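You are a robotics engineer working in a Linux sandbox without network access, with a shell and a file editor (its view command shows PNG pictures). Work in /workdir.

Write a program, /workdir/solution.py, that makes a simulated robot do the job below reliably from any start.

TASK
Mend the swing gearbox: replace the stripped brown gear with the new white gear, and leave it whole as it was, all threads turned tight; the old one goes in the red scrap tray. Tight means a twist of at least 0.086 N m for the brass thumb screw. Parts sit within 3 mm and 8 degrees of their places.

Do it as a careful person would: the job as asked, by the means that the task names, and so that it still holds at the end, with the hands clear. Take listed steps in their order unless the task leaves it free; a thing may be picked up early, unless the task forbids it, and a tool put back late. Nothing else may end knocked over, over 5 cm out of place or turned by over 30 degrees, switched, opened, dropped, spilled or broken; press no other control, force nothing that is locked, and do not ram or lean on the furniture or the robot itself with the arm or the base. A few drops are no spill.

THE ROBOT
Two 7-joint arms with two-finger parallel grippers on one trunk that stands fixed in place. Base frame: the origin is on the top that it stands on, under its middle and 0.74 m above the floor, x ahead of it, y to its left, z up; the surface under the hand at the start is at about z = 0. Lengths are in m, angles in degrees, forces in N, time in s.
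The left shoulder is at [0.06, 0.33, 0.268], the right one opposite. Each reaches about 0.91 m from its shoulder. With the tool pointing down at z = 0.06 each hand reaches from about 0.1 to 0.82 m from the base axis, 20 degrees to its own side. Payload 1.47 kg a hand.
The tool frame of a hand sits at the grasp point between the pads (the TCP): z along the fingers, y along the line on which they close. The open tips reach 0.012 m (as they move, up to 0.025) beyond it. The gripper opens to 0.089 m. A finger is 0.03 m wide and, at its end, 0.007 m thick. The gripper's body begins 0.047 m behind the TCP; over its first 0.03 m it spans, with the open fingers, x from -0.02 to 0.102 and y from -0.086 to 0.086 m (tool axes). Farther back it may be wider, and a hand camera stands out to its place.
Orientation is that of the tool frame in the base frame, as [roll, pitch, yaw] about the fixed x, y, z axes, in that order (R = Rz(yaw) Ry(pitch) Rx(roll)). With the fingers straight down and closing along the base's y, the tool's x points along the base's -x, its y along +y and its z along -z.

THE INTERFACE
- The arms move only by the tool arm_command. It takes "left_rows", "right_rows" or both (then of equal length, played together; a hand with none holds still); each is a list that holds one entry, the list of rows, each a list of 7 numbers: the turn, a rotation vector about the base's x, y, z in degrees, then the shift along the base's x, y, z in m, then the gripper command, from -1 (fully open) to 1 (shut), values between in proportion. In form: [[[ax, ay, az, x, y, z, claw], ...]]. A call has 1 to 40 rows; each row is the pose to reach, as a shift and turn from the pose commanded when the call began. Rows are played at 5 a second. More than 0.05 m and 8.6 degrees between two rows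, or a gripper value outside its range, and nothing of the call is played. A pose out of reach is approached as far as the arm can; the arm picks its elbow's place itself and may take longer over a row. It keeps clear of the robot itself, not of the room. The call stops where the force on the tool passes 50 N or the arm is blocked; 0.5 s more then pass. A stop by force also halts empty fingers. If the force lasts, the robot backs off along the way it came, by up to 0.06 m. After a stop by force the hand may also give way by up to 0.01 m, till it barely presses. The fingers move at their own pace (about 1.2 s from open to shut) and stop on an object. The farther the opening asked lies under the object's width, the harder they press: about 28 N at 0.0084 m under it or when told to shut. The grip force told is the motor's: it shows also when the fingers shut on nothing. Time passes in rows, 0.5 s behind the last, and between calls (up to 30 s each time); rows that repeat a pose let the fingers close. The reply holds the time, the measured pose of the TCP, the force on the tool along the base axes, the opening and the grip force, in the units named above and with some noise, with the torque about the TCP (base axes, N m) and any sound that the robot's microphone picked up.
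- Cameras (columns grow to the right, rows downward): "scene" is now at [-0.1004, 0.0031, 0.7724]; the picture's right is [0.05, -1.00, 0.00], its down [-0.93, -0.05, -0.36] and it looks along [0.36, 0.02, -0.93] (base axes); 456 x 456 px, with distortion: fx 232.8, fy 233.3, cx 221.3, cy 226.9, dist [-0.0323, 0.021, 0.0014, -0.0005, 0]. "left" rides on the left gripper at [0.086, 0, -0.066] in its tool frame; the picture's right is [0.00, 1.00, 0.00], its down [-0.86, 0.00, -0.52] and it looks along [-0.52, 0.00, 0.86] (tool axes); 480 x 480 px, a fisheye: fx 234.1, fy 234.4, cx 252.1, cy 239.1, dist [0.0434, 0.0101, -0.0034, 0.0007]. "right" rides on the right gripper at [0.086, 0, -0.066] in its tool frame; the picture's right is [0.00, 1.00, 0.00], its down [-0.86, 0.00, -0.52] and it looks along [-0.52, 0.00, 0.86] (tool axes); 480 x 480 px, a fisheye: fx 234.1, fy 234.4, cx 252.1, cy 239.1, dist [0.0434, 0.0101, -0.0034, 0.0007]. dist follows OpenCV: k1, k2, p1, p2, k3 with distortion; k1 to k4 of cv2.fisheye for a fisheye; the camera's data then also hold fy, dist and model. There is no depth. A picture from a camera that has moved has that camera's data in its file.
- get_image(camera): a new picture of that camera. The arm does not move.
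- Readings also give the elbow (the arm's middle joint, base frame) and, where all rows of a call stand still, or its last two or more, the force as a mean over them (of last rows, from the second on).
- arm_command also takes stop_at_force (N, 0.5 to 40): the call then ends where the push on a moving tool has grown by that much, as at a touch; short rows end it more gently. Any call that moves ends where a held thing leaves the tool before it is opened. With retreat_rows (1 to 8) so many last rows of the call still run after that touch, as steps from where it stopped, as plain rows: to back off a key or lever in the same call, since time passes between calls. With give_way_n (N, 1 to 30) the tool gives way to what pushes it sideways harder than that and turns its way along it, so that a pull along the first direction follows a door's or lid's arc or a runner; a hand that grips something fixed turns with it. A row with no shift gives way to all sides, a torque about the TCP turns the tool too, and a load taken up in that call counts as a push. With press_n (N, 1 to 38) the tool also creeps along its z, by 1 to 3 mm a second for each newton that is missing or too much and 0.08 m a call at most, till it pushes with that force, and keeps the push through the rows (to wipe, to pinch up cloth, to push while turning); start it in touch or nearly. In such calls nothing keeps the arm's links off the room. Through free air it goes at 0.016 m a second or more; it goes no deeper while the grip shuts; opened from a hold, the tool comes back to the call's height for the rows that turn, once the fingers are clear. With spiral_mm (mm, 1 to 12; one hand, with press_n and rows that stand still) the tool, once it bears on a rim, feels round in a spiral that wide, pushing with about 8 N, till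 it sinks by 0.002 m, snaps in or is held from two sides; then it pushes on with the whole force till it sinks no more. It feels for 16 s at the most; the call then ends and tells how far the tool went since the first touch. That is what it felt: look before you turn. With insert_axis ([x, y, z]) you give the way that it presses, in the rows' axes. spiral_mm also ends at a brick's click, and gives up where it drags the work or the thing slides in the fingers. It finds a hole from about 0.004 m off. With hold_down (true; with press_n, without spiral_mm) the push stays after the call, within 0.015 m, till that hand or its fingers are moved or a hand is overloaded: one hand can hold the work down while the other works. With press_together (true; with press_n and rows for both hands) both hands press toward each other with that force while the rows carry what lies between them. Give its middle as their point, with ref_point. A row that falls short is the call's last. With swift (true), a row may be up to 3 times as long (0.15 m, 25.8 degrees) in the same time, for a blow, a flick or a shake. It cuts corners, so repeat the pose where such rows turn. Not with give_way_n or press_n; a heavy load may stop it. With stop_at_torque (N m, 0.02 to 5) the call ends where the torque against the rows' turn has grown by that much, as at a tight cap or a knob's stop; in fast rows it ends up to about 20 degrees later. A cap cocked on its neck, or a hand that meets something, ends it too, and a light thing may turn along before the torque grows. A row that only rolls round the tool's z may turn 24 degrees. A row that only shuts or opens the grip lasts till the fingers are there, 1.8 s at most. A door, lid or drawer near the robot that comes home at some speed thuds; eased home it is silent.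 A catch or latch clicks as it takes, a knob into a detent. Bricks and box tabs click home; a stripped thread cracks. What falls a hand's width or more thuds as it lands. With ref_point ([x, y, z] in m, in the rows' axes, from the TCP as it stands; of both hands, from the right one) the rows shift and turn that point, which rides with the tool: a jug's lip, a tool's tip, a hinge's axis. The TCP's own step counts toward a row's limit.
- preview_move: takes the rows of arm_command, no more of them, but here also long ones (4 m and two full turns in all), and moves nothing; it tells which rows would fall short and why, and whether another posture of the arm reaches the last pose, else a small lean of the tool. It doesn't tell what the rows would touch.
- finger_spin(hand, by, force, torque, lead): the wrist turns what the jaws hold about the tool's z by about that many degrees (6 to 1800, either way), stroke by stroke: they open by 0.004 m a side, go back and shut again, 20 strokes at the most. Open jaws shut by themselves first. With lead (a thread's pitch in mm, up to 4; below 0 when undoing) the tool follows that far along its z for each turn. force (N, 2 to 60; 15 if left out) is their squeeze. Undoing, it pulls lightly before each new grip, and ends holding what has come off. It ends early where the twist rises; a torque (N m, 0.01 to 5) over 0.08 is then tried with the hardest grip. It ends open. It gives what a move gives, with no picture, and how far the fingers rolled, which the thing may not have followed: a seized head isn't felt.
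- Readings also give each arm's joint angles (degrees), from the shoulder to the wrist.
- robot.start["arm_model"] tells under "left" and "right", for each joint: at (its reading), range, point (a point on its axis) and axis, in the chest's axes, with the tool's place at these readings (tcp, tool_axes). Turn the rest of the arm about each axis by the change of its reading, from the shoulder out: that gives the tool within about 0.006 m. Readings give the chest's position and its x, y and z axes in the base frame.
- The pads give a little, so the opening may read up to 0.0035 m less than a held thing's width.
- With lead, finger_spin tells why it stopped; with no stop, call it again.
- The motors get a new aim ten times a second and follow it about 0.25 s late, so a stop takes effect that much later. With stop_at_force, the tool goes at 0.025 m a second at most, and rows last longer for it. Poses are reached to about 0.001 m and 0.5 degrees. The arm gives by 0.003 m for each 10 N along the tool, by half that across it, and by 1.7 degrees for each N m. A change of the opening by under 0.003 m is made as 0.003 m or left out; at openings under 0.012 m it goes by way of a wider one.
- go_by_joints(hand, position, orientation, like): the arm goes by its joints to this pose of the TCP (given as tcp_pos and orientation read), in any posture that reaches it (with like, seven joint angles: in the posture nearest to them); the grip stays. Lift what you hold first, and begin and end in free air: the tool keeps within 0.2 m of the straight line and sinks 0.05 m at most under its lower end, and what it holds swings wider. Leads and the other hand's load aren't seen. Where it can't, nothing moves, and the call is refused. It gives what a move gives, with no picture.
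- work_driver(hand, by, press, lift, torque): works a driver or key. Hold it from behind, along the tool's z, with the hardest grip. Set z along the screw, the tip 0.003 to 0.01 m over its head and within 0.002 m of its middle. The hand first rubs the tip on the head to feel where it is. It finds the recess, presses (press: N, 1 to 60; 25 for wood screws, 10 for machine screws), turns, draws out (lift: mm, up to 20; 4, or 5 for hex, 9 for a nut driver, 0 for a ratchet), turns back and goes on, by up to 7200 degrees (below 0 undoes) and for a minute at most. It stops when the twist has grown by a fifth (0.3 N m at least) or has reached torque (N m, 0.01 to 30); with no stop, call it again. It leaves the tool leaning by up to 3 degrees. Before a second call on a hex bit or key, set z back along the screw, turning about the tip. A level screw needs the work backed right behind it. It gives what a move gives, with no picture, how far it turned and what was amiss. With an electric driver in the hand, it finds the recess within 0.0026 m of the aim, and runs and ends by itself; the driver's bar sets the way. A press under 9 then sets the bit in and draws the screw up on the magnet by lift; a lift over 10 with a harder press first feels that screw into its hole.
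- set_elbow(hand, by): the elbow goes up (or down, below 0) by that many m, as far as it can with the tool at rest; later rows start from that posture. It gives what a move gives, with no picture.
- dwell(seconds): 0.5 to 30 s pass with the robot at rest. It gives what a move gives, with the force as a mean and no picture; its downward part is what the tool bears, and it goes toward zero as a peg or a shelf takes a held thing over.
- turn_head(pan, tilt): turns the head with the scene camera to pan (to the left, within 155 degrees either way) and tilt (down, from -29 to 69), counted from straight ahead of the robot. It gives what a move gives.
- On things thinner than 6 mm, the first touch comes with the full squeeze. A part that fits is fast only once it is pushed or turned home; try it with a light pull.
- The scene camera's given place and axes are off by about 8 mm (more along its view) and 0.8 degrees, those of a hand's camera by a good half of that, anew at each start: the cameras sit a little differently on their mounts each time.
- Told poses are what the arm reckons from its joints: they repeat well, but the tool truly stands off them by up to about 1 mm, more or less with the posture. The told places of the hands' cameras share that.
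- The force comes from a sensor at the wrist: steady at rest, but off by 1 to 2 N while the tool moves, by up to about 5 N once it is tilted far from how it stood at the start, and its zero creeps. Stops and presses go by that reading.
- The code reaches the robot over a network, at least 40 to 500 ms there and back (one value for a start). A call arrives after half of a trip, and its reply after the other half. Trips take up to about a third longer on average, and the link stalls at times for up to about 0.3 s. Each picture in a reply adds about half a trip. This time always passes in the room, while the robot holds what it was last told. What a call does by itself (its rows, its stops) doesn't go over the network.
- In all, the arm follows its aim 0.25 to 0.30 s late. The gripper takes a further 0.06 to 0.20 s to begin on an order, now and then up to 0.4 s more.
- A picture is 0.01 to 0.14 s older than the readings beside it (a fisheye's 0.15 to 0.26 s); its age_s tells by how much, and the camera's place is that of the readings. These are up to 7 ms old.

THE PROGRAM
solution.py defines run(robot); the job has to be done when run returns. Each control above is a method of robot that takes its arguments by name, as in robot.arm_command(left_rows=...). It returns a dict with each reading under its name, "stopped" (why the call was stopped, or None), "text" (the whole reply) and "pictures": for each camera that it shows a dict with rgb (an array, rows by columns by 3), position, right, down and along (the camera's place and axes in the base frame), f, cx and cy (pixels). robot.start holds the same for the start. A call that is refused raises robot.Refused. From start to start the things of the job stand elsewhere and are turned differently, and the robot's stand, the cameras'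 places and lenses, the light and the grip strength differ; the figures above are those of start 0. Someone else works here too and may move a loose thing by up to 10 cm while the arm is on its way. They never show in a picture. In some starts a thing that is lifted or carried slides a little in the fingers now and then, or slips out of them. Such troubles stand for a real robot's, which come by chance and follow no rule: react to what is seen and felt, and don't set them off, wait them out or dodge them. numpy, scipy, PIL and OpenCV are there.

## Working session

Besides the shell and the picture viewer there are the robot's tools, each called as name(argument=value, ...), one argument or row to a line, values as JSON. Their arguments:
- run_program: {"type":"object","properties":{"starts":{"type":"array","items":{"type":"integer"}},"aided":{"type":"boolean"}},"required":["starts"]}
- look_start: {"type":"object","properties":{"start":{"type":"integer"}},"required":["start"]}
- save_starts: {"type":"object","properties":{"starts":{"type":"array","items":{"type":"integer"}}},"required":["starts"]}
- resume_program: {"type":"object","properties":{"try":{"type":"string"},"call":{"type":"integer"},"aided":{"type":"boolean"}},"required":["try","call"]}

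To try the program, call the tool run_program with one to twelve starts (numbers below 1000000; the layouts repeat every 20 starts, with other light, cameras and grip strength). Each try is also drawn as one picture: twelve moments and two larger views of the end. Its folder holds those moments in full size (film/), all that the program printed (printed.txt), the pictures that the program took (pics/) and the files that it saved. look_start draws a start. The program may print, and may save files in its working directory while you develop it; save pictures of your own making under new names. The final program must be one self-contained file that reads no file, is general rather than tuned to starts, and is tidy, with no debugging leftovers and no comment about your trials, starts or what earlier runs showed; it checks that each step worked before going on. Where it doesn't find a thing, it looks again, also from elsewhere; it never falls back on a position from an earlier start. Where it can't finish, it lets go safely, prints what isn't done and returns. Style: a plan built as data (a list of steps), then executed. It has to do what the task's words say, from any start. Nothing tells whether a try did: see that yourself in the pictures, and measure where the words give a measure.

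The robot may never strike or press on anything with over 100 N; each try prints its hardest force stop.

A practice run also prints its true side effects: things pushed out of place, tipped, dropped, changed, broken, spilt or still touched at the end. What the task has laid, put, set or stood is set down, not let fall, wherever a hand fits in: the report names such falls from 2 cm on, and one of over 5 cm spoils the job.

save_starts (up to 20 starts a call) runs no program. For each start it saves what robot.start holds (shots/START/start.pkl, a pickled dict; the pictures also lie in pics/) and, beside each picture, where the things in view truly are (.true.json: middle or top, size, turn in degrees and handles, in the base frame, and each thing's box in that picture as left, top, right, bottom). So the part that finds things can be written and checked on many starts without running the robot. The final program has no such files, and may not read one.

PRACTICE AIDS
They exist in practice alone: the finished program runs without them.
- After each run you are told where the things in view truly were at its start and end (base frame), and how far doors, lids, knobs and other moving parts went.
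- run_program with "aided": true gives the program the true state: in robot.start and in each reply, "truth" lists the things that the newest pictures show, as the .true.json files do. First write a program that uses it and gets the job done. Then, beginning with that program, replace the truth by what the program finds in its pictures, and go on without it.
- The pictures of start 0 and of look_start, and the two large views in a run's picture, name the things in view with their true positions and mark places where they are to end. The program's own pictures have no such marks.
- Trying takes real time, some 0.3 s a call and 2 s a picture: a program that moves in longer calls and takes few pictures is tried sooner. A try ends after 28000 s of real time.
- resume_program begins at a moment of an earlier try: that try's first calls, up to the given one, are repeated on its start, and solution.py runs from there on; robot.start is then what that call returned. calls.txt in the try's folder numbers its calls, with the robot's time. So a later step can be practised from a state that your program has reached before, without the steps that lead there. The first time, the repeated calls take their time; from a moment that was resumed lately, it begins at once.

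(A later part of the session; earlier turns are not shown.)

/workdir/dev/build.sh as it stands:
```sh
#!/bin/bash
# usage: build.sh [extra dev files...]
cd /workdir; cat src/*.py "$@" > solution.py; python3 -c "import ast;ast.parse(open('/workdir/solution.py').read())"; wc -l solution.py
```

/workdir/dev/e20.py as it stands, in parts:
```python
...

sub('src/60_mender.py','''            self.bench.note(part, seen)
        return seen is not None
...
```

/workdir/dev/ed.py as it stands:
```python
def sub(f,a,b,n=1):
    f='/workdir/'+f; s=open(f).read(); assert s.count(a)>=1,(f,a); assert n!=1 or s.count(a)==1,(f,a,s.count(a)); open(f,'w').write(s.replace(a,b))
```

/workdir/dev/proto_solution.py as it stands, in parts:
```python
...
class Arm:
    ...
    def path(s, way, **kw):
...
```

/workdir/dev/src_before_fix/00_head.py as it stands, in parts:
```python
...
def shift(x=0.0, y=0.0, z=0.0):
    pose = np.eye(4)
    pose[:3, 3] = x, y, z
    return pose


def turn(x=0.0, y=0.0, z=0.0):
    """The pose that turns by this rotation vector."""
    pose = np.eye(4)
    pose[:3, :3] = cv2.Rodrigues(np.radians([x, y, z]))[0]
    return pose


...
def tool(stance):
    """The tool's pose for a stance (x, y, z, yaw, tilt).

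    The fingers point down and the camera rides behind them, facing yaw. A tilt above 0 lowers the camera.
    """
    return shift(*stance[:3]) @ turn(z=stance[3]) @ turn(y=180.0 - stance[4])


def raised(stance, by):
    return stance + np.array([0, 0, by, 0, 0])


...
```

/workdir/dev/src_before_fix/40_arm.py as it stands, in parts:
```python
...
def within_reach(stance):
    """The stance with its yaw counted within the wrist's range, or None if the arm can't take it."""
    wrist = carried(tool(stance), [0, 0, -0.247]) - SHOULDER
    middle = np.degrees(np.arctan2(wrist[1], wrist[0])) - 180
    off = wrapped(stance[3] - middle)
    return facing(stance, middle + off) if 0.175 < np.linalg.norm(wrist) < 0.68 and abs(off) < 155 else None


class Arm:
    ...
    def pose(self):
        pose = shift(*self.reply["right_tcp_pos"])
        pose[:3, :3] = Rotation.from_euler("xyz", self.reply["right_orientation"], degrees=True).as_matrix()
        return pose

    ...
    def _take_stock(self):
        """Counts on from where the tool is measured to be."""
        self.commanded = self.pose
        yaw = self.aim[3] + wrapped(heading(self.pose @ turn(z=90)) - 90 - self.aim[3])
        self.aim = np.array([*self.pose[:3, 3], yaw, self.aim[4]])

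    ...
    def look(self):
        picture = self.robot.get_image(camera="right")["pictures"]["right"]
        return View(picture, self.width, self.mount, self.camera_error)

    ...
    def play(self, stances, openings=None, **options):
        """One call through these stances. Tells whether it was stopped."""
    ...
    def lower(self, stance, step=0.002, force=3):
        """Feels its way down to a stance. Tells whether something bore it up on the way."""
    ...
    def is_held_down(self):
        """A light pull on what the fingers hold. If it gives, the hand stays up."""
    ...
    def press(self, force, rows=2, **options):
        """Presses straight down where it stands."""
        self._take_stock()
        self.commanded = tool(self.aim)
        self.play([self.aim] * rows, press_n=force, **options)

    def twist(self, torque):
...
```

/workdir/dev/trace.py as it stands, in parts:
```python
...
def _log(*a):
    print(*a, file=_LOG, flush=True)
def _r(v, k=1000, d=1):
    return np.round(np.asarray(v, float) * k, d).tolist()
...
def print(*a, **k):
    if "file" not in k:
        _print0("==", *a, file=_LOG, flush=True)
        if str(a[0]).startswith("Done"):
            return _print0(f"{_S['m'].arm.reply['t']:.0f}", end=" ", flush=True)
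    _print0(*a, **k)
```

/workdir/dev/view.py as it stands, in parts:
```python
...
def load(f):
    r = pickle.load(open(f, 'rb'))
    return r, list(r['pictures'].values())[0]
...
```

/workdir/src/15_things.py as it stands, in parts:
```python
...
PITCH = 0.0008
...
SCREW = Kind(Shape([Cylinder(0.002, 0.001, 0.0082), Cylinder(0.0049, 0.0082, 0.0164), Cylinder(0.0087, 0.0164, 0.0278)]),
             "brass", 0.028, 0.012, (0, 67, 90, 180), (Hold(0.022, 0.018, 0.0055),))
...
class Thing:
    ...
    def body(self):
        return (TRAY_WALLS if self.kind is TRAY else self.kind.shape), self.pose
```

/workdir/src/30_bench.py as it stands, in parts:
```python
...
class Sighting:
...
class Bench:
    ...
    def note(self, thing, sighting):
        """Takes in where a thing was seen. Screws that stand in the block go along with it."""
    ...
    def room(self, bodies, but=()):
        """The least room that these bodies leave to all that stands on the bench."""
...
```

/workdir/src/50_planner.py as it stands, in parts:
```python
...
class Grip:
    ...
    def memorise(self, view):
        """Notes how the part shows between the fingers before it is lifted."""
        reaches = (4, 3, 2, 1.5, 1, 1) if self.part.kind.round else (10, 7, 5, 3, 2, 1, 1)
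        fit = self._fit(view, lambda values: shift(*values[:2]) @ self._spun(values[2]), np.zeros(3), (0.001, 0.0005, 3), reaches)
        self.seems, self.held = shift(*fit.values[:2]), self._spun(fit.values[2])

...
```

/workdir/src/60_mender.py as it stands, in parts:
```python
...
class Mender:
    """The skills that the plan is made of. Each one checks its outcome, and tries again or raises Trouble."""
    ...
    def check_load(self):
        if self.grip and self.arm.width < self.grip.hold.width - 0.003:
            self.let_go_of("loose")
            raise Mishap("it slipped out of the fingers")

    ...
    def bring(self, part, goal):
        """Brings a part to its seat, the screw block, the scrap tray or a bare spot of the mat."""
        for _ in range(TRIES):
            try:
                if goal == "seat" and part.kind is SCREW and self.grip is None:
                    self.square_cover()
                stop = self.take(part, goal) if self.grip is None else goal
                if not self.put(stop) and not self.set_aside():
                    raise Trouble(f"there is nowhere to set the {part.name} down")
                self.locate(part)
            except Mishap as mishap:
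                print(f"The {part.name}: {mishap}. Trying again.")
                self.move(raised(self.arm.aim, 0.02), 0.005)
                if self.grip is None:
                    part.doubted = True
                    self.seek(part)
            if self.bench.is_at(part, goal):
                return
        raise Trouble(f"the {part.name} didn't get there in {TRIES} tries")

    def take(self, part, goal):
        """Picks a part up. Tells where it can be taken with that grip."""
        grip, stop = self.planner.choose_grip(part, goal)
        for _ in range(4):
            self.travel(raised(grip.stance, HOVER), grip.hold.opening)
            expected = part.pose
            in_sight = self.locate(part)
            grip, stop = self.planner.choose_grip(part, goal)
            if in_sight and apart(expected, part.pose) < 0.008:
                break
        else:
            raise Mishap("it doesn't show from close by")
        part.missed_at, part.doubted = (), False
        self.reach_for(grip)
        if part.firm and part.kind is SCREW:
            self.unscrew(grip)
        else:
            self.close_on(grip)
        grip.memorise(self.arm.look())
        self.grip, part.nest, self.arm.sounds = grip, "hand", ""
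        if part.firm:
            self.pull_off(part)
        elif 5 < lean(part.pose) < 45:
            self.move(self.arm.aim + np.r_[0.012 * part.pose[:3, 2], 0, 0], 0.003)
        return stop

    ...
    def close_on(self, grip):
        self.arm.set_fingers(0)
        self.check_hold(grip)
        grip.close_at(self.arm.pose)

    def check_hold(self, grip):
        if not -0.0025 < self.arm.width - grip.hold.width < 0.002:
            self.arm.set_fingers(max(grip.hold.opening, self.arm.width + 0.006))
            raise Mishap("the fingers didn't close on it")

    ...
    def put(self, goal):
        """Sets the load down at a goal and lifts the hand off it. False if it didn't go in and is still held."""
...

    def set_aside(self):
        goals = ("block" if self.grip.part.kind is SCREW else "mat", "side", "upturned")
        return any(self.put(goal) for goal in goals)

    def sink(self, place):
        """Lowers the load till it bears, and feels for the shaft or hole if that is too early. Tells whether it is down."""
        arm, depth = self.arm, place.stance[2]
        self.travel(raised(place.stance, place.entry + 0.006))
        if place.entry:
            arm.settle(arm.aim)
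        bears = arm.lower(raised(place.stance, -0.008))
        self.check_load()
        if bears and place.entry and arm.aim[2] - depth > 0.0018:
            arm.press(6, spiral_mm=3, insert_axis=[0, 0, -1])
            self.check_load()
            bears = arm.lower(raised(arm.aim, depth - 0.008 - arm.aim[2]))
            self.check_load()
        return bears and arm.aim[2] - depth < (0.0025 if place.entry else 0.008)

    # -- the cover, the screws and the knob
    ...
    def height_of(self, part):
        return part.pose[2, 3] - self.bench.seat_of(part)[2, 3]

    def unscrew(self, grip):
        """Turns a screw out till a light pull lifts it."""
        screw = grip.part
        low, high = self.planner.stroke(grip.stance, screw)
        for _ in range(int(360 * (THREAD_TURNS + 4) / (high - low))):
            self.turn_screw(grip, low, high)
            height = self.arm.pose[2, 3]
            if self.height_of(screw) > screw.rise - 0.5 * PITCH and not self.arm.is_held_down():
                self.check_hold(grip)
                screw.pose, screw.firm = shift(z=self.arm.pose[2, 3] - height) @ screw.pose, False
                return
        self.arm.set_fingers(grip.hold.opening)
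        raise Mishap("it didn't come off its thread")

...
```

```bash
cd /workdir; sed -n '/^   \[140\]/,/^   \[173\]/p' runs/016_start15/trace.txt | cut -c1-330; sed -n '/^   \[258\]/,$p' runs/016_start15/trace.txt | cut -c1-260 | grep -v "arm_command n[0-9]*  p" | head -60
```

```text
   [140] t287.4 arm_command n10  p[362.9, -20.2, 112.1] o[180.0, 0.0, 49.6] F[-1.2, 0.2, 0.6] Tz0.0 w0.0176 
   [141] t289.5 arm_command n7  p[363.1, -20.2, 112.4] o[179.8, 0.0, -160.5] F[-0.8, -0.7, 1.0] Tz-0.01 w0.0176 
   [142] t293.3 arm_command n10  p[362.9, -20.3, 111.8] o[-179.9, 0.1, 49.5] F[-0.7, -0.2, 0.6] Tz-0.02 w0.018 
   [143] t295.4 arm_command n7  p[363.1, -20.1, 112.1] o[179.9, 0.1, -160.5] F[-0.2, -0.5, 0.8] Tz0.01 w0.018 
   [144] t299.4 arm_command n10  p[363.0, -20.2, 112.4] o[-179.9, 0.2, 49.4] F[-0.8, 0.0, 0.5] Tz0.0 w0.018 
   [145] t301.5 arm_command n7  p[363.1, -20.4, 112.7] o[179.9, 0.2, -160.2] F[-0.1, -0.4, 0.4] Tz-0.01 w0.018 
   [146] t303.0 arm_command n5 {'stop_at_force': 5} p[363.1, -20.3, 112.7] o[179.9, 0.2, -160.3] F[-0.2, -0.7, 0.4] Tz0.01 w0.018 stopped in row 4 (right hand): the force on the tool changed by as much as was asked; the commanded pose now lies on the row's line, as far along as the tool got
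   [147] t303.9 arm_command n1  p[363.1, -20.3, 112.7] o[180.0, 0.1, -160.3] F[0.2, 1.9, 0.4] Tz0.01 w0.018 
   [148] t307.9 arm_command n10  p[362.7, -20.9, 113.2] o[-179.8, -0.2, 49.8] F[-2.0, 0.9, 0.8] Tz0.01 w0.0176 
   [149] t310.1 arm_command n7  p[363.6, -20.4, 113.7] o[179.9, -0.2, -160.0] F[-0.2, 2.4, 0.8] Tz-0.01 w0.0176 
   [150] t311.9 arm_command n5 {'stop_at_force': 5} p[363.7, -20.6, 115.9] o[-179.8, -0.4, -160.2] F[-0.5, -0.2, 0.2] Tz0.0 w0.0176 stopped in row 5 (right hand): the force on the tool changed by as much as was asked; the commanded pose now lies on the row's line, as far along as the tool got
   [151] t312.7 arm_command n1  p[363.2, -20.9, 115.4] o[179.9, 0.5, -160.2] F[-0.3, 0.4, 3.6] Tz0.0 w0.0176 
   [152] t316.5 arm_command n10  p[362.7, -21.3, 113.5] o[-179.9, 0.5, 50.1] F[-1.0, -0.6, 0.8] Tz0.01 w0.018 
   [153] t318.6 arm_command n7  p[363.6, -20.3, 114.1] o[179.7, 0.7, -159.6] F[2.0, 1.6, 0.8] Tz0.0 w0.018 
   [154] t320.3 arm_command n5 {'stop_at_force': 5} p[362.3, -20.8, 118.0] o[179.6, 0.4, -159.9] F[-0.8, 1.9, 0.1] Tz-0.01 w0.0176 
   [155] look
  memorise (0.0s) ('far screw', [0.9, -0.0, 42.0], 'seems', [-0.0, -0.7], 110.1, 'ERR [-1.5, -0.7, 2.6] true yaw 9.0 tilt 1')
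   [157] t322.4 arm_command n4  p[362.3, -21.3, 145.0] o[179.7, 0.3, -160.0] F[-0.4, -0.3, 0.5] Tz0.0 w0.0176 
   [158] t326.1 arm_command n15  p[367.5, -305.9, 145.0] o[-179.8, 0.2, 89.9] F[-0.2, -0.3, 0.1] Tz0.01 w0.0176 
   [159] t327.2 arm_command n2  p[368.1, -306.1, 130.1] o[-179.8, 0.2, 89.9] F[-0.3, -0.4, 0.6] Tz0.0 w0.0176 
   [160] look
  find screw block loose merit 2.04 at [367.7, -255.5, 0.0] lean 0 heading 90.0 ERR [-0.3, -0.5, 0.0] true yaw -90.0 tilt 0
  choose_place (0.0s) ('block', ([367.8, -234.3, 52.0], [-90.1, 0.0]))
   [162] t329.3 arm_command n3  p[367.5, -233.7, 129.9] o[-179.9, -0.1, 90.0] F[-0.2, -0.6, 0.4] Tz0.01 w0.0176 
   [163] t331.4 arm_command n7  p[367.4, -234.1, 74.6] o[179.8, -0.1, 89.9] F[-0.4, -0.3, 0.3] Tz-0.01 w0.0176 
   [164] look
  update (0.5s) ('far screw', [0.9, -0.0, 42.0], 'lean', 0.3, -0.0, 'ERR [1.4, 1.5, 3.9] true yaw -101.0 tilt 1')
  follow (0.0s) ('screw block', True, [368.2, -256.3], 89.9, 'ERR [0.2, -1.3, 0.0] true yaw -90.0 tilt 0')
  choose_place (0.0s) ('block', ([368.2, -235.1, 52.0], [-90.1, 0.0]))
   [166] t333.2 arm_command n1  p[368.4, -235.4, 66.4] o[179.8, -0.1, 89.9] F[-0.3, -0.3, 0.3] Tz0.0 w0.0176 
   [167] t334.1 arm_command n1  p[368.2, -235.4, 66.3] o[179.7, -0.1, 89.9] F[-0.4, -0.4, 0.3] Tz0.0 w0.0176 
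   [168] t335.4 arm_command n11 {'stop_at_force': 3} p[368.6, -235.7, 63.3] o[-179.9, 0.1, 89.7] F[-0.2, -0.6, 0.7] Tz0.0 w0.0176 stopped in row 4 (right hand): the force on the tool changed by as much as was asked; the commanded pose now lies on the row's line, as far along as the tool got
   [169] t336.6 arm_command n20 {'stop_at_force': 3} p[368.6, -235.7, 63.3] o[-179.9, 0.1, 89.7] F[-0.4, -0.4, 1.0] Tz0.01 w0.0176 stopped in row 2 (right hand): the force on the tool changed by as much as was asked; the commanded pose now lies on the row's line, as far along as the tool got
   [170] t342.0 arm_command n2 {'press_n': 6, 'spiral_mm': 3, 'insert_axis': [0, 0, -1]} p[367.1, -232.6, 55.6] o[-179.7, 0.1, 89.6] F[-0.6, -0.3, 1.3] Tz0.0 w0.0176 stopped in row 2 (right hand): it sank and bears again, or is held from two sides; the commanded pose is now the measured one
   [171] t343.1 arm_command n6 {'stop_at_force': 3} p[367.1, -232.6, 55.6] o[-179.7, 0.1, 89.6] F[-0.5, -0.2, 0.8] Tz0.01 w0.0176 stopped in row 2 (right hand): the force on the tool changed by as much as was asked; the commanded pose now lies on the row's line, as far along as the tool got
   [172] t344.3 arm_command n12 {'stop_at_force': 3} p[367.4, -232.5, 55.6] o[179.8, 0.1, 89.6] F[-0.5, -0.4, 1.0] Tz0.01 w0.0176 stopped in row 3 (right hand): the force on the tool changed by as much as was asked; the commanded pose now lies on the row's line, as far along as the tool got
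  sink (0.0s) (np.False_, [-0.8, 2.6, 3.6])
== The far screw didn't go down into its place. Trying again.
   [173] t346.0 arm_command n5  p[367.0, -232.9, 75.1] o[179.7, -0.4, 89.6] F[-0.6, -0.6, 0.5] Tz0.0 w0.0176 
   [258] look
  update (0.5s) ('far screw', [0.9, -0.0, 44.7], 'lean', 0.3, -0.2, 'ERR [0.2, 0.7, 3.3] true yaw -102.0 tilt 0')
  follow (0.0s) ('screw block', True, [368.3, -258.1], 91.1, 'ERR [0.3, -1.1, 0.0] true yaw -89.0 tilt 0')
  choose_place (0.0s) ('block', ([367.9, -237.0, 54.7], [-90.1, 0.0]))
   [265] t457.2 arm_command n11 {'stop_at_force': 3} p[368.4, -237.1, 66.2] o[-179.9, -0.2, 89.8] F[-0.6, -0.7, 0.7] Tz0.02 w0.0176 stopped in row 3 (right hand): the force on the tool changed by as much as was asked; the commanded pose now lies on the row's l
   [266] t458.4 arm_command n20 {'stop_at_force': 3} p[368.7, -237.1, 66.2] o[179.8, 0.1, 89.8] F[-0.3, -1.0, 0.6] Tz0.01 w0.0176 stopped in row 2 (right hand): the force on the tool changed by as much as was asked; the commanded pose now lies on the row's lin
   [267] t475.7 arm_command n2 {'press_n': 6, 'spiral_mm': 3, 'insert_axis': [0, 0, -1]} p[371.2, -238.1, 63.4] o[179.7, 0.1, 91.1] F[-1.4, 1.3, 5.9] Tz0.01 w0.0176 
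   [268] t476.8 arm_command n9 {'stop_at_force': 3} p[370.7, -238.6, 63.3] o[179.8, 0.2, 90.4] F[-0.5, -1.0, 1.1] Tz0.01 w0.0176 stopped in row 2 (right hand): the force on the tool changed by as much as was asked; the commanded pose now lies on the row's line
   [269] t478.0 arm_command n17 {'stop_at_force': 3} p[369.6, -238.2, 63.5] o[-179.7, 0.2, 89.9] F[-0.3, -0.4, 1.1] Tz0.01 w0.0176 stopped in row 3 (right hand): the force on the tool changed by as much as was asked; the commanded pose now lies on the row's li
  sink (0.0s) (np.False_, [1.7, -1.2, 8.8])
== The far screw didn't go down into its place. Trying again.
  choose_place (0.1s) ('side', None)
  choose_place (0.1s) ('upturned', None)
== Stopped: there is nowhere to set the far screw down.
== Not done: take the far screw out; lift the cover off; put the brown gear in the scrap tray; fit the white gear; put the cover on; put the far screw in; start the far screw's thread; put the near screw in; start the near screw's thread; tighten the near scre
   [274] look
  find screw block loose merit 2.01 at [370.8, -258.5, 0.0] lean 0 heading -90.0 ERR [-0.2, -0.5, 0.0] true yaw -90.0 tilt 0
  choose_place (0.0s) ('block', ([370.7, -237.4, 54.7], [-90.1, 0.0]))
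   [278] look
  update (0.5s) ('far screw', [-12.4, -0.0, 41.4], 'lean', 31.9, 0.1, 'ERR [0.3, 1.3, 2.3] true yaw -103.0 tilt 27')
  follow (0.0s) ('screw block', True, [370.5, -259.1], 90.3, 'ERR [-0.5, -1.1, 0.0] true yaw -90.0 tilt 0')
  choose_place (0.0s) ('block', ([370.4, -248.4, 51.7], [-90.1, -31.8]))
   [287] t498.5 arm_command n12 {'stop_at_force': 3} p[369.8, -248.4, 62.4] o[-179.7, -31.6, 89.6] F[-0.8, -0.1, 1.2] Tz-0.04 w0.0176 stopped in row 4 (right hand): the force on the tool changed by as much as was asked; the commanded pose now lies on the row's
   [288] t499.6 arm_command n19 {'stop_at_force': 3} p[369.8, -248.3, 62.4] o[179.9, -31.8, 90.2] F[-0.5, -0.3, 1.1] Tz-0.01 w0.0176 stopped in row 2 (right hand): the force on the tool changed by as much as was asked; the commanded pose now lies on the row's 
   [289] t503.8 arm_command n2 {'press_n': 6, 'spiral_mm': 3, 'insert_axis': [0, 0, -1]} p[369.1, -249.6, 54.7] o[180.0, -32.5, 90.1] F[-1.6, -0.5, 1.8] Tz-0.03 w0.0176 stopped in row 2 (right hand): it sank and bears again, or is held from two sides; the comm
   [290] t504.9 arm_command n6 {'stop_at_force': 3} p[369.1, -249.4, 54.8] o[180.0, -32.1, 90.2] F[-0.7, -0.2, 1.0] Tz-0.05 w0.0176 stopped in row 2 (right hand): the force on the tool changed by as much as was asked; the commanded pose now lies on the row's l
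   [291] t506.0 arm_command n12 {'stop_at_force': 3} p[369.0, -249.5, 54.8] o[179.8, -31.9, 90.3] F[-1.1, -0.1, 1.2] Tz-0.04 w0.0176 stopped in row 2 (right hand): the force on the tool changed by as much as was asked; the commanded pose now lies on the row's 
  sink (0.1s) (np.False_, [-1.4, -1.1, 3.1])
== The far screw didn't go down into its place. Trying again.
   [296] look
  find screw block loose merit 2.02 at [369.6, -258.6, 0.0] lean 0 heading -88.1 ERR [-0.4, -0.6, 0.0] true yaw -88.0 tilt 0
  choose_place (0.0s) ('block', ([368.9, -247.9, 51.7], [-90.1, -31.8]))
   [300] look
  update (0.4s) ('far screw', [-12.4, -0.0, 41.4], 'lean', 0.3, -0.1, 'ERR [0.7, -1.6, 2.8] true yaw -102.0 tilt 5')
  follow (0.0s) ('screw block', True, [369.4, -260.2], 91.8, 'ERR [-0.6, -2.2, 0.0] true yaw -88.0 tilt 0')
  choose_place (0.0s) ('block', ([368.7, -249.5, 51.7], [-90.1, -31.8]))
   [304] t521.1 arm_command n11 {'stop_at_force': 3} p[368.7, -248.6, 54.9] o[-179.8, -31.7, 89.8] F[-0.6, -0.4, 1.2] Tz-0.02 w0.0176 stopped in row 8 (right hand): the force on the tool changed by as much as was asked; the commanded pose now lies on the row's
   [305] t522.2 arm_command n12 {'stop_at_force': 3} p[368.7, -248.6, 54.9] o[179.8, -31.9, 90.2] F[-0.6, -0.2, 1.2] Tz-0.03 w0.0176 stopped in row 2 (right hand): the force on the tool changed by as much as was asked; the commanded pose now lies on the row's 
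   [306] t539.5 arm_command n2 {'press_n': 6, 'spiral_mm': 3, 'insert_axis': [0, 0, -1]} p[372.3, -249.3, 54.0] o[179.8, -32.1, 88.7] F[-0.6, 1.5, 5.1] Tz-0.03 w0.0176 
   [307] t540.6 arm_command n6 {'stop_at_force': 3} p[371.9, -249.8, 54.4] o[-180.0, -32.0, 89.5] F[-1.3, -0.7, 2.2] Tz-0.01 w0.0176 stopped in row 2 (right hand): the force on the tool changed by as much as was asked; the commanded pose now lies on the row's 
   [308] t541.7 arm_command n11 {'stop_at_force': 3} p[372.3, -249.6, 54.5] o[180.0, -31.5, 89.4] F[-0.5, -0.5, 1.3] Tz0.02 w0.0176 stopped in row 3 (right hand): the force on the tool changed by as much as was asked; the commanded pose now lies on the row's l
  sink (0.0s) (np.False_, [3.6, -0.1, 2.8])
== The far screw didn't go down into its place. Trying again.
   [313] look
  find screw block loose merit 2.04 at [371.3, -260.2, 0.0] lean 0 heading 89.3 ERR [-0.7, -0.2, 0.0] true yaw -91.0 tilt 0
  choose_place (0.0s) ('block', ([371.5, -249.5, 51.7], [-90.1, -31.8]))
   [317] look
  update (0.4s) ('far screw', [-15.0, -0.0, 39.6], 'lean', 7.3, 0.0, 'ERR [1.1, -1.9, 2.8] true yaw -101.0 tilt 0')
  follow (0.0s) ('screw block', True, [371.6, -262.2], 89.6, 'ERR [-0.4, -2.2, 0.0] true yaw -91.0 tilt 0')
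  choose_place (0.0s) ('block', ([371.8, -253.6, 50.2], [-90.1, -39.1]))
   [320] t556.1 arm_command n11 {'stop_at_force': 3} p[371.5, -253.5, 53.1] o[-179.8, -39.1, 89.7] F[-0.8, -0.4, 1.3] Tz-0.06 w0.0176 stopped in row 8 (right hand): the force on the tool changed by as much as was asked; the commanded pose now lies on the row's
   [321] t557.3 arm_command n11 {'stop_at_force': 3} p[371.5, -253.6, 53.1] o[-179.8, -39.1, 89.7] F[-0.9, -0.4, 1.3] Tz-0.07 w0.0176 stopped in row 3 (right hand): the force on the tool changed by as much as was asked; the commanded pose now lies on the row's
   [322] t574.6 arm_command n2 {'press_n': 6, 'spiral_mm': 3, 'insert_axis': [0, 0, -1]} p[374.3, -254.3, 52.2] o[179.7, -39.2, 89.0] F[-0.9, 0.0, 4.6] Tz-0.07 w0.0176 
   [323] t575.6 arm_command n5 {'stop_at_force': 3} p[374.1, -254.6, 52.2] o[179.8, -39.3, 89.7] F[-1.5, -0.6, 1.8] Tz-0.06 w0.0176 stopped in row 2 (right hand): the force on the tool changed by as much as was asked; the commanded pose now lies on the row's l
   [324] t576.8 arm_command n10 {'stop_at_force': 3} p[374.8, -254.5, 52.3] o[-179.5, -38.9, 89.8] F[-0.8, -0.1, 0.8] Tz-0.02 w0.0176 stopped in row 3 (right hand): the force on the tool changed by as much as was asked; the commanded pose now lies on the row's
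  sink (0.0s) (np.True_, [3.0, -0.9, 2.1])
```

```bash
cd /workdir; ls runs; ls runs/016_start10 | grep -v "^v0"; for d in runs/011_start*; do echo $d; head -c 600 $d/printed.txt; echo; done | head -80
```

```text
002_start5
003_start5
004_start5
005_start5
006_start5
007_start5
008_start5
009_start17
010_start0
011_start10
011_start18
011_start19
011_start2
011_start3
011_start5
011_start6
011_start8
012_start0
013_start13
013_start3
014_start10
014_start14
014_start16
014_start18
014_start5
014_start9
015_start1
015_start2
015_start4
015_start6
016_start1
016_start10
016_start11
016_start12
016_start15
016_start17
016_start19
016_start2
016_start4
016_start6
016_start7
016_start8
calls.txt
film
film.png
pics
printed.txt
solution.py
trace.txt
runs/011_start10
knob grip t 30.6 cmd [ 0.3233 -0.12    0.1219] pos [ 0.3236 -0.1201  0.122 ] [-179.9, 0.0, 90.1] F [ 1.2  0.  -0.1] T [-0.03 -0.11  0.  ] w 0.0195 gf 27.6 []
  INHAND knob_grip t 30.6 ([-0.6, 0.1, -17.0], -90.0, 0) w 0.0195 gf 27.6
pull t 32.0 cmd [ 0.323  -0.12    0.1248] pos [ 0.3235 -0.1201  0.122 ] [-179.9, -0.1, 90.0] F [ 6.4  2.5 -8.1] T [ 0.01 -0.17 -0.01] w 0.0195 gf 27.6 []
pull t 33.2 cmd [ 0.323  -0.12    0.1278] pos [ 0.3235 -0.1201  0.122 ] [-179.9, -0.1, 90.0] F [  9.7   4.9 -15.5] T [ 0.09 -0.24 -0.01] w 0.0195 gf 28.0 []
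pull t 34.7 cmd [ 0.3228 -0.12    0.131 ] pos [ 0.3226 -0
runs/011_start18
knob grip t 29.6 cmd [ 0.323  -0.12    0.1219] pos [ 0.323  -0.1201  0.122 ] [-179.9, 0.0, 90.0] F [ 0.5  0.4 -0.2] T [-0.04 -0.02 -0.05] w 0.0196 gf 27.5 []
  INHAND knob_grip t 29.6 ([0.0, 0.1, -17.0], -90.0, 0) w 0.0196 gf 27.5
pull t 31.0 cmd [ 0.323  -0.12    0.1248] pos [ 0.323  -0.1201  0.122 ] [-180.0, 0.0, 89.9] F [ 3.3  2.7 -7.4] T [ 0.03 -0.1  -0.05] w 0.0196 gf 28.2 []
pull t 32.2 cmd [ 0.323  -0.12    0.1278] pos [ 0.323  -0.1202  0.122 ] [-179.9, 0.0, 89.9] F [  6.6   5.2 -14.7] T [ 0.04 -0.15 -0.05] w 0.0196 gf 28.0 []
pull t 33.6 cmd [ 0.323  -0.1199  0.131 ] pos [ 0.323  -0.11
runs/011_start19
knob grip t 29.6 cmd [ 0.323  -0.17    0.1219] pos [ 0.3229 -0.17    0.122 ] [179.9, -0.1, 90.2] F [-0.7  0.   0.3] T [0.01 0.02 0.03] w 0.0196 gf 28.1 []
  INHAND knob_grip t 29.6 ([0.1, 0.0, -17.0], -90.0, 0) w 0.0196 gf 28.1
pull t 30.9 cmd [ 0.323  -0.17    0.1248] pos [ 0.3228 -0.17    0.122 ] [179.9, -0.1, 90.2] F [ 1.7  0.9 -5.8] T [ 0.06 -0.02  0.02] w 0.0196 gf 27.9 []
pull t 32.1 cmd [ 0.323  -0.17    0.1278] pos [ 0.3229 -0.1699  0.1221] [-179.9, 0.0, 90.0] F [  5.9   4.2 -15.7] T [ 0.14 -0.13  0.03] w 0.0196 gf 27.8 []
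pull t 33.5 cmd [ 0.3228 -0.1702  0.1308] pos [ 0.3226 -0.1703 
runs/011_start2
knob grip t 29.7 cmd [ 0.3229 -0.1199  0.1218] pos [ 0.3228 -0.1198  0.1218] [179.9, -0.3, 90.2] F [-0.9 -0.1  0.4] T [ 0.05  0.04 -0.01] w 0.0195 gf 28.8 []
  INHAND knob_grip t 29.7 ([0.2, -0.2, -16.8], -90.0, 0) w 0.0195 gf 28.8
pull t 31.6 cmd [ 0.323  -0.12    0.1248] pos [ 0.3228 -0.1199  0.1218] [179.9, -0.3, 90.2] F [ 2.6  1.8 -8.1] T [ 0.11 -0.03  0.  ] w 0.0195 gf 28.2 []
pull t 32.9 cmd [ 0.323  -0.12    0.1278] pos [ 0.3228 -0.1199  0.1218] [179.9, -0.3, 90.1] F [  5.8   4.5 -15.2] T [ 0.15 -0.07 -0.01] w 0.0195 gf 28.0 []
pull t 34.5 cmd [ 0.3231 -0.1198  0.1308] pos [ 0.3232 -0.1
runs/011_start3
knob grip t 36.0 cmd [ 0.323  -0.1198  0.1219] pos [ 0.323  -0.1197  0.122 ] [179.9, 0.1, 90.0] F [ 0.2 -0.1  0.1] T [0.05 0.01 0.01] w 0.0195 gf 27.8 []
  INHAND knob_grip t 36.0 ([0.0, -0.3, -17.0], -90.0, 0) w 0.0195 gf 27.8
pull t 37.8 cmd [ 0.323  -0.12    0.1248] pos [ 0.323  -0.1197  0.122 ] [179.8, 0.1, 90.1] F [ 2.9  2.1 -7.5] T [ 0.09 -0.07  0.01] w 0.0195 gf 27.9 []
pull t 39.3 cmd [ 0.3232 -0.12    0.1281] pos [ 0.3233 -0.12    0.1284] [-179.9, -0.2, 90.0] F [-0.3  0.7  0.2] T [0.07 0.02 0.  ] w 0.0195 gf 27.9 ['heard: pop']
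  INHAND knob_up t 40.3 ([0.3, 0.3, -16.9], -90.0, 0) w 0
runs/011_start5
knob grip t 39.2 cmd [ 0.323  -0.02    0.1218] pos [ 0.3223 -0.0201  0.1217] [-179.9, 0.2, 90.2] F [-2.4 -0.3  0.7] T [ 0.06  0.08 -0.03] w 0.0196 gf 28.5 []
  INHAND knob_grip t 39.2 ([0.7, 0.1, -16.7], -90.0, 0) w 0.0196 gf 28.5
pull t 41.5 cmd [ 0.323  -0.02    0.1248] pos [ 0.3224 -0.0201  0.1217] [-179.9, 0.1, 90.2] F [-1.4  1.8 -6.6] T [ 0.09  0.03 -0.03] w 0.0196 gf 27.9 []
pull t 43.0 cmd [ 0.323  -0.02    0.1278] pos [ 0.3223 -0.0201  0.1218] [-179.9, 0.1, 90.2] F [  1.2   4.5 -13.5] T [ 0.15 -0.02 -0.03] w 0.0196 gf 28.0 []
pull t 44.8 cmd [ 0.323  -0.0199  0.1309] pos [ 0.3229 -0.01
runs/011_start6
knob grip t 39.1 cmd [ 0.2729 -0.07    0.1219] pos [ 0.2728 -0.07    0.122 ] [-180.0, 0.2, 90.0] F [-1.3  0.4 -0.1] T [-0.02  0.01 -0.03] w 0.0195 gf 28.0 []
  INHAND knob_grip t 39.1 ([0.2, 0.0, -17.0], -90.0, 0) w 0.0195 gf 28.0
pull t 41.1 cmd [ 0.273  -0.07    0.1248] pos [ 0.2728 -0.0701  0.122 ] [179.9, 0.1, 90.0] F [ 0.9  1.8 -6. ] T [ 0.01 -0.04 -0.03] w 0.0195 gf 28.2 []
pull t 42.9 cmd [ 0.2732 -0.07    0.1276] pos [ 0.2733 -0.0701  0.1275] [-180.0, -0.3, 90.0] F [-0.6 -0.4  0.2] T [ 0.01  0.05 -0.01] w 0.0195 gf 27.8 ['heard: pop']
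  INHAND knob_up t 44.0 ([0.5, 0.7, -17.1], -90.0, 
runs/011_start8
knob grip t 35.4 cmd [ 0.273  -0.0699  0.1216] pos [ 0.2729 -0.0698  0.1215] [179.8, -0.4, 89.8] F [0.6 0.9 0.5] T [0.   0.06 0.  ] w 0.0196 gf 27.8 []
  INHAND knob_grip t 35.4 ([0.1, -0.2, -16.5], -90.0, 0) w 0.0196 gf 27.8
pull t 37.3 cmd [ 0.273  -0.07    0.1248] pos [ 0.273  -0.0698  0.1215] [-179.8, -0.3, 90.2] F [ 3.3  6.  -3.4] T [ 0.18 -0.11 -0.04] w 0.0196 gf 27.6 []
pull t 38.7 cmd [ 0.2731 -0.0701  0.1279] pos [ 0.2732 -0.0702  0.128 ] [-179.6, -0.1, 90.2] F [0.9 1.8 0. ] T [0.01 0.04 0.  ] w 0.0196 gf 28.2 ['heard: pop']
  INHAND knob_up t 39.6 ([0.4, -0.4, -16.8], -90.0, 0) w 0.0
```

```bash
cd /workdir; cat > dev/moved.py <<'EOF'
"""lists things whose true place changed by > 2 cm between two looks while not held"""
import sys,glob,pickle,numpy as np,os
for d in sys.argv[1:]:
  for run in sorted(glob.glob(f'/workdir/runs/{d}*')):
    fs=sorted(glob.glob(run+'/v[0-9]*.pkl')) or sorted(glob.glob(run+'/[0-9]*.pkl'))
    last={}
    for f in fs:
        r=pickle.load(open(f,'rb'))
        for t in r.get('truth',[]):
            if 'centre' not in t or t['name']=='brass thumb screw': continue
            c=np.array(t['centre']); n=t['name']
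            if n in last and np.linalg.norm(c-last[n][0])>0.015 and c[2]<0.03 and last[n][0][2]<0.03:
                print(os.path.basename(run),n,last[n][1],'->',os.path.basename(f),last[n][0],c,t['yaw'],'tcp',r.get('right_tcp_pos'))
            last[n]=(c,os.path.basename(f))
EOF
python3 dev/moved.py 010 011 012 013 014 015 016
```

```text
011_start10 white gear 039_white_far.pkl -> 040_white_near.pkl [0.463 0.012 0.013] [0.521 0.011 0.013] 26.0 tcp [0.4627, 0.0127, 0.0804]
011_start10 white gear 040_white_near.pkl -> 041_white_pre.pkl [0.521 0.011 0.013] [0.536 0.011 0.013] 30.0 tcp [0.4633, 0.012, 0.0416]
011_start18 cream gearbox cover 047_cover_far.pkl -> 048_cover_near.pkl [ 0.293 -0.353  0.009] [ 0.22  -0.334  0.009] -92.0 tcp [0.2933, -0.3402, 0.0703]
011_start3 white gear 039_white_far.pkl -> 040_white_near.pkl [ 0.431 -0.069  0.013] [ 0.49  -0.02   0.013] -170.0 tcp [0.4308, -0.0691, 0.0801]
012_start0 black swing knob v0057.pkl -> v0064.pkl [ 0.324 -0.229  0.025] [ 0.324 -0.23   0.01 ] 135.0 tcp [0.3236, -0.2301, 0.0772]
013_start13 black swing knob v0040.pkl -> v0047.pkl [ 0.226 -0.096  0.025] [ 0.226 -0.095  0.01 ] -90.0 tcp [0.2257, -0.0965, 0.0774]
013_start13 cream gearbox cover v0184.pkl -> v0191.pkl [ 0.17  -0.002  0.024] [ 0.171 -0.002  0.009] -90.0 tcp [0.1707, 0.0101, 0.0797]
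013_start13 white gear v0269.pkl -> v0274.pkl [ 0.117 -0.207  0.013] [ 0.29  -0.133  0.028] 104.0 tcp [0.2904, -0.1425, 0.0553]
013_start13 white gear v0274.pkl -> v0281.pkl [ 0.29  -0.133  0.028] [ 0.29  -0.133  0.013] 105.0 tcp [0.2903, -0.1424, 0.0905]
013_start3 cream gearbox cover v0175.pkl -> v0182.pkl [0.158 0.046 0.024] [0.159 0.046 0.009] -90.0 tcp [0.1582, 0.0599, 0.0797]
014_start16 black swing knob v0037.pkl -> v0044.pkl [ 0.218 -0.069  0.025] [ 0.219 -0.069  0.01 ] -90.0 tcp [0.2181, -0.0694, 0.0767]
014_start16 cream gearbox cover v0188.pkl -> v0195.pkl [0.168 0.025 0.024] [0.168 0.025 0.009] -90.0 tcp [0.1684, 0.0372, 0.0795]
014_start9 cream gearbox cover v0181.pkl -> v0188.pkl [0.17  0.024 0.024] [0.17  0.024 0.009] -90.0 tcp [0.1699, 0.0377, 0.0795]
015_start1 black swing knob v0040.pkl -> v0047.pkl [ 0.221 -0.087  0.025] [ 0.223 -0.086  0.01 ] -90.0 tcp [0.2223, -0.0867, 0.0784]
015_start4 black swing knob v0432.pkl -> v0443.pkl [ 0.218 -0.122  0.01 ] [ 0.209 -0.144  0.01 ] -85.0 tcp [0.2515, -0.148, 0.2198]
016_start10 cream gearbox cover v0314.pkl -> v0322.pkl [0.167 0.025 0.009] [0.174 0.043 0.009] -67.0 tcp [0.1665, -0.0119, 0.2206]
016_start15 black swing knob v0040.pkl -> v0047.pkl [ 0.299 -0.179  0.025] [ 0.299 -0.179  0.01 ] -90.0 tcp [0.2982, -0.1792, 0.0765]
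016_start17 cream gearbox cover v0184.pkl -> v0191.pkl [ 0.156 -0.037  0.024] [ 0.156 -0.037  0.009] -90.0 tcp [0.1552, -0.0234, 0.0797]
016_start4 cream gearbox cover v0187.pkl -> v0194.pkl [ 0.168 -0.026  0.024] [ 0.168 -0.027  0.009] -91.0 tcp [0.1684, -0.0143, 0.0799]
016_start7 black swing knob v0038.pkl -> v0045.pkl [ 0.169 -0.02   0.025] [ 0.169 -0.021  0.01 ] -90.0 tcp [0.1674, -0.0202, 0.0765]
016_start7 cream gearbox cover v0190.pkl -> v0197.pkl [0.13  0.07  0.024] [0.13  0.07  0.009] -90.0 tcp [0.1301, 0.0844, 0.0792]
```

```bash
cd /workdir/dev; cat > e21.py <<'EOF'
from ed import sub
sub('src/60_mender.py','''            self.close_on(grip)
        grip.memorise(self.arm.look())
''','''            self.close_on(grip)
            grip.memorise(self.arm.look())
''')
sub('src/60_mender.py','''            height = self.arm.pose[2, 3]
            if self.height_of(screw) > screw.rise - 0.5 * PITCH and not self.arm.is_held_down():
                self.check_hold(grip)
                screw.pose, screw.firm = shift(z=self.arm.pose[2, 3] - height) @ screw.pose, False
                return
''','''            if self.height_of(screw) > screw.rise - 0.5 * PITCH:
                grip.memorise(self.arm.look())
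                screw.firm = self.arm.is_held_down()
                if not screw.firm:
                    return
''')
sub('src/60_mender.py','''        if bears and place.entry and arm.aim[2] - depth > 0.0018:
            arm.press(6, spiral_mm=3, insert_axis=[0, 0, -1])
            self.check_load()
            bears = arm.lower(raised(arm.aim, depth - 0.008 - arm.aim[2]))
            self.check_load()
        return bears and arm.aim[2] - depth < (0.0025 if place.entry else 0.008)
''','''        slack = 0.0025 if place.entry else 0.008
        if bears and place.entry and arm.aim[2] - depth > 0.0018:
            if arm.press(6, spiral_mm=3, insert_axis=[0, 0, -1]):
                slack = 0.005
            self.check_load()
            bears = arm.lower(raised(arm.aim, depth - 0.008 - arm.aim[2]))
            self.check_load()
        return bears and arm.aim[2] - depth < slack
''')
sub('src/40_arm.py','''        """Presses straight down where it stands."""
        self._take_stock()
        self.commanded = tool(self.aim)
        self.play([self.aim] * rows, press_n=force, **options)
''','''        """Presses straight down where it stands. With a spiral, tells whether that found a way in."""
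        self._take_stock()
        self.commanded = tool(self.aim)
        self.play([self.aim] * rows, press_n=force, **options)
        return "it sank" in self.reply["text"]
''')
sub('src/60_mender.py','''                if not self.put(stop) and not self.set_aside():''','''                if not self.put(stop) and not self.set_aside(but=stop):''')
sub('src/60_mender.py','''    def set_aside(self):
        goals = ("block" if self.grip.part.kind is SCREW else "mat", "side", "upturned")
        return any(self.put(goal) for goal in goals)
''','''    def set_aside(self, but=None):
        """Sets the load down where it can be gripped afresh."""
        goals = ["block"] * (self.grip.part.kind is SCREW and but != "block") + ["mat", "side", "upturned"]
        return any(self.put(goal) for goal in goals)
''')
EOF
python3 e21.py; grep -h spiral ../runs/01[2-6]*/trace.txt | sed 's/.*w0\.[0-9]* //' | sort | uniq -c | sort -rn | head
cat > moves.py <<'EOF'

# ======================================================================== development: falsifies what is believed about loose things
_M = {"rng": np.random.default_rng(int(_time.time()) % 100000), "done": set()}
def _falsify(m, thing, tag):
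    key = (_M.get("step"), thing.name)
    if key in _M["done"] or thing.pose is None: return
    _M["done"].add(key)
    if _M["rng"].random() > 0.7: return
    b = m.bench; true = thing.pose
    for _ in range(200):
        a, d = _M["rng"].uniform(0, 2 * np.pi), _M["rng"].uniform(0.02, 0.1)
        off = shift(d * np.cos(a), d * np.sin(a)); pose = off @ true @ turn(z=_M["rng"].uniform(-15, 15))
        but = [thing] + [s for s in b.screws if s.nest == "block" and thing is b.block]
        if b.room([(thing.body[0], pose)], but=but) > 0.015 and within_reach(np.r_[pose[:2, 3], 0.05, -90, 0]) is not None:
            b.note(thing, Sighting(1, pose, thing.nest))
            _log("== FALSIFIED", tag, thing.name, _r(off[:2, 3], d=0)); return
_take0 = Mender.take
def _take(self, part, goal):
    if part.nest == "loose": _falsify(self, part, "take")
    if part.nest == "block": _falsify(self, self.bench.block, "take")
    return _take0(self, part, goal)
Mender.take = _take
_put0 = Mender.put
def _put(self, goal):
    if goal in ("block", "tray"): _falsify(self, getattr(self.bench, goal), "put")
    return _put0(self, goal)
Mender.put = _put
_bring1 = Mender.bring
def _bring2(self, *a):
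    _M["step"] = _M.get("step", 0) + 1
    return _bring1(self, *a)
Mender.bring = _bring2
EOF
cd ..; dev/build.sh dev/trace.py dev/moves.py
```

```text
     24 stopped in row 2 (right hand): it sank and bears again, or is held from two sides; the commanded pose is now the measured one
      3 
1800 solution.py
```

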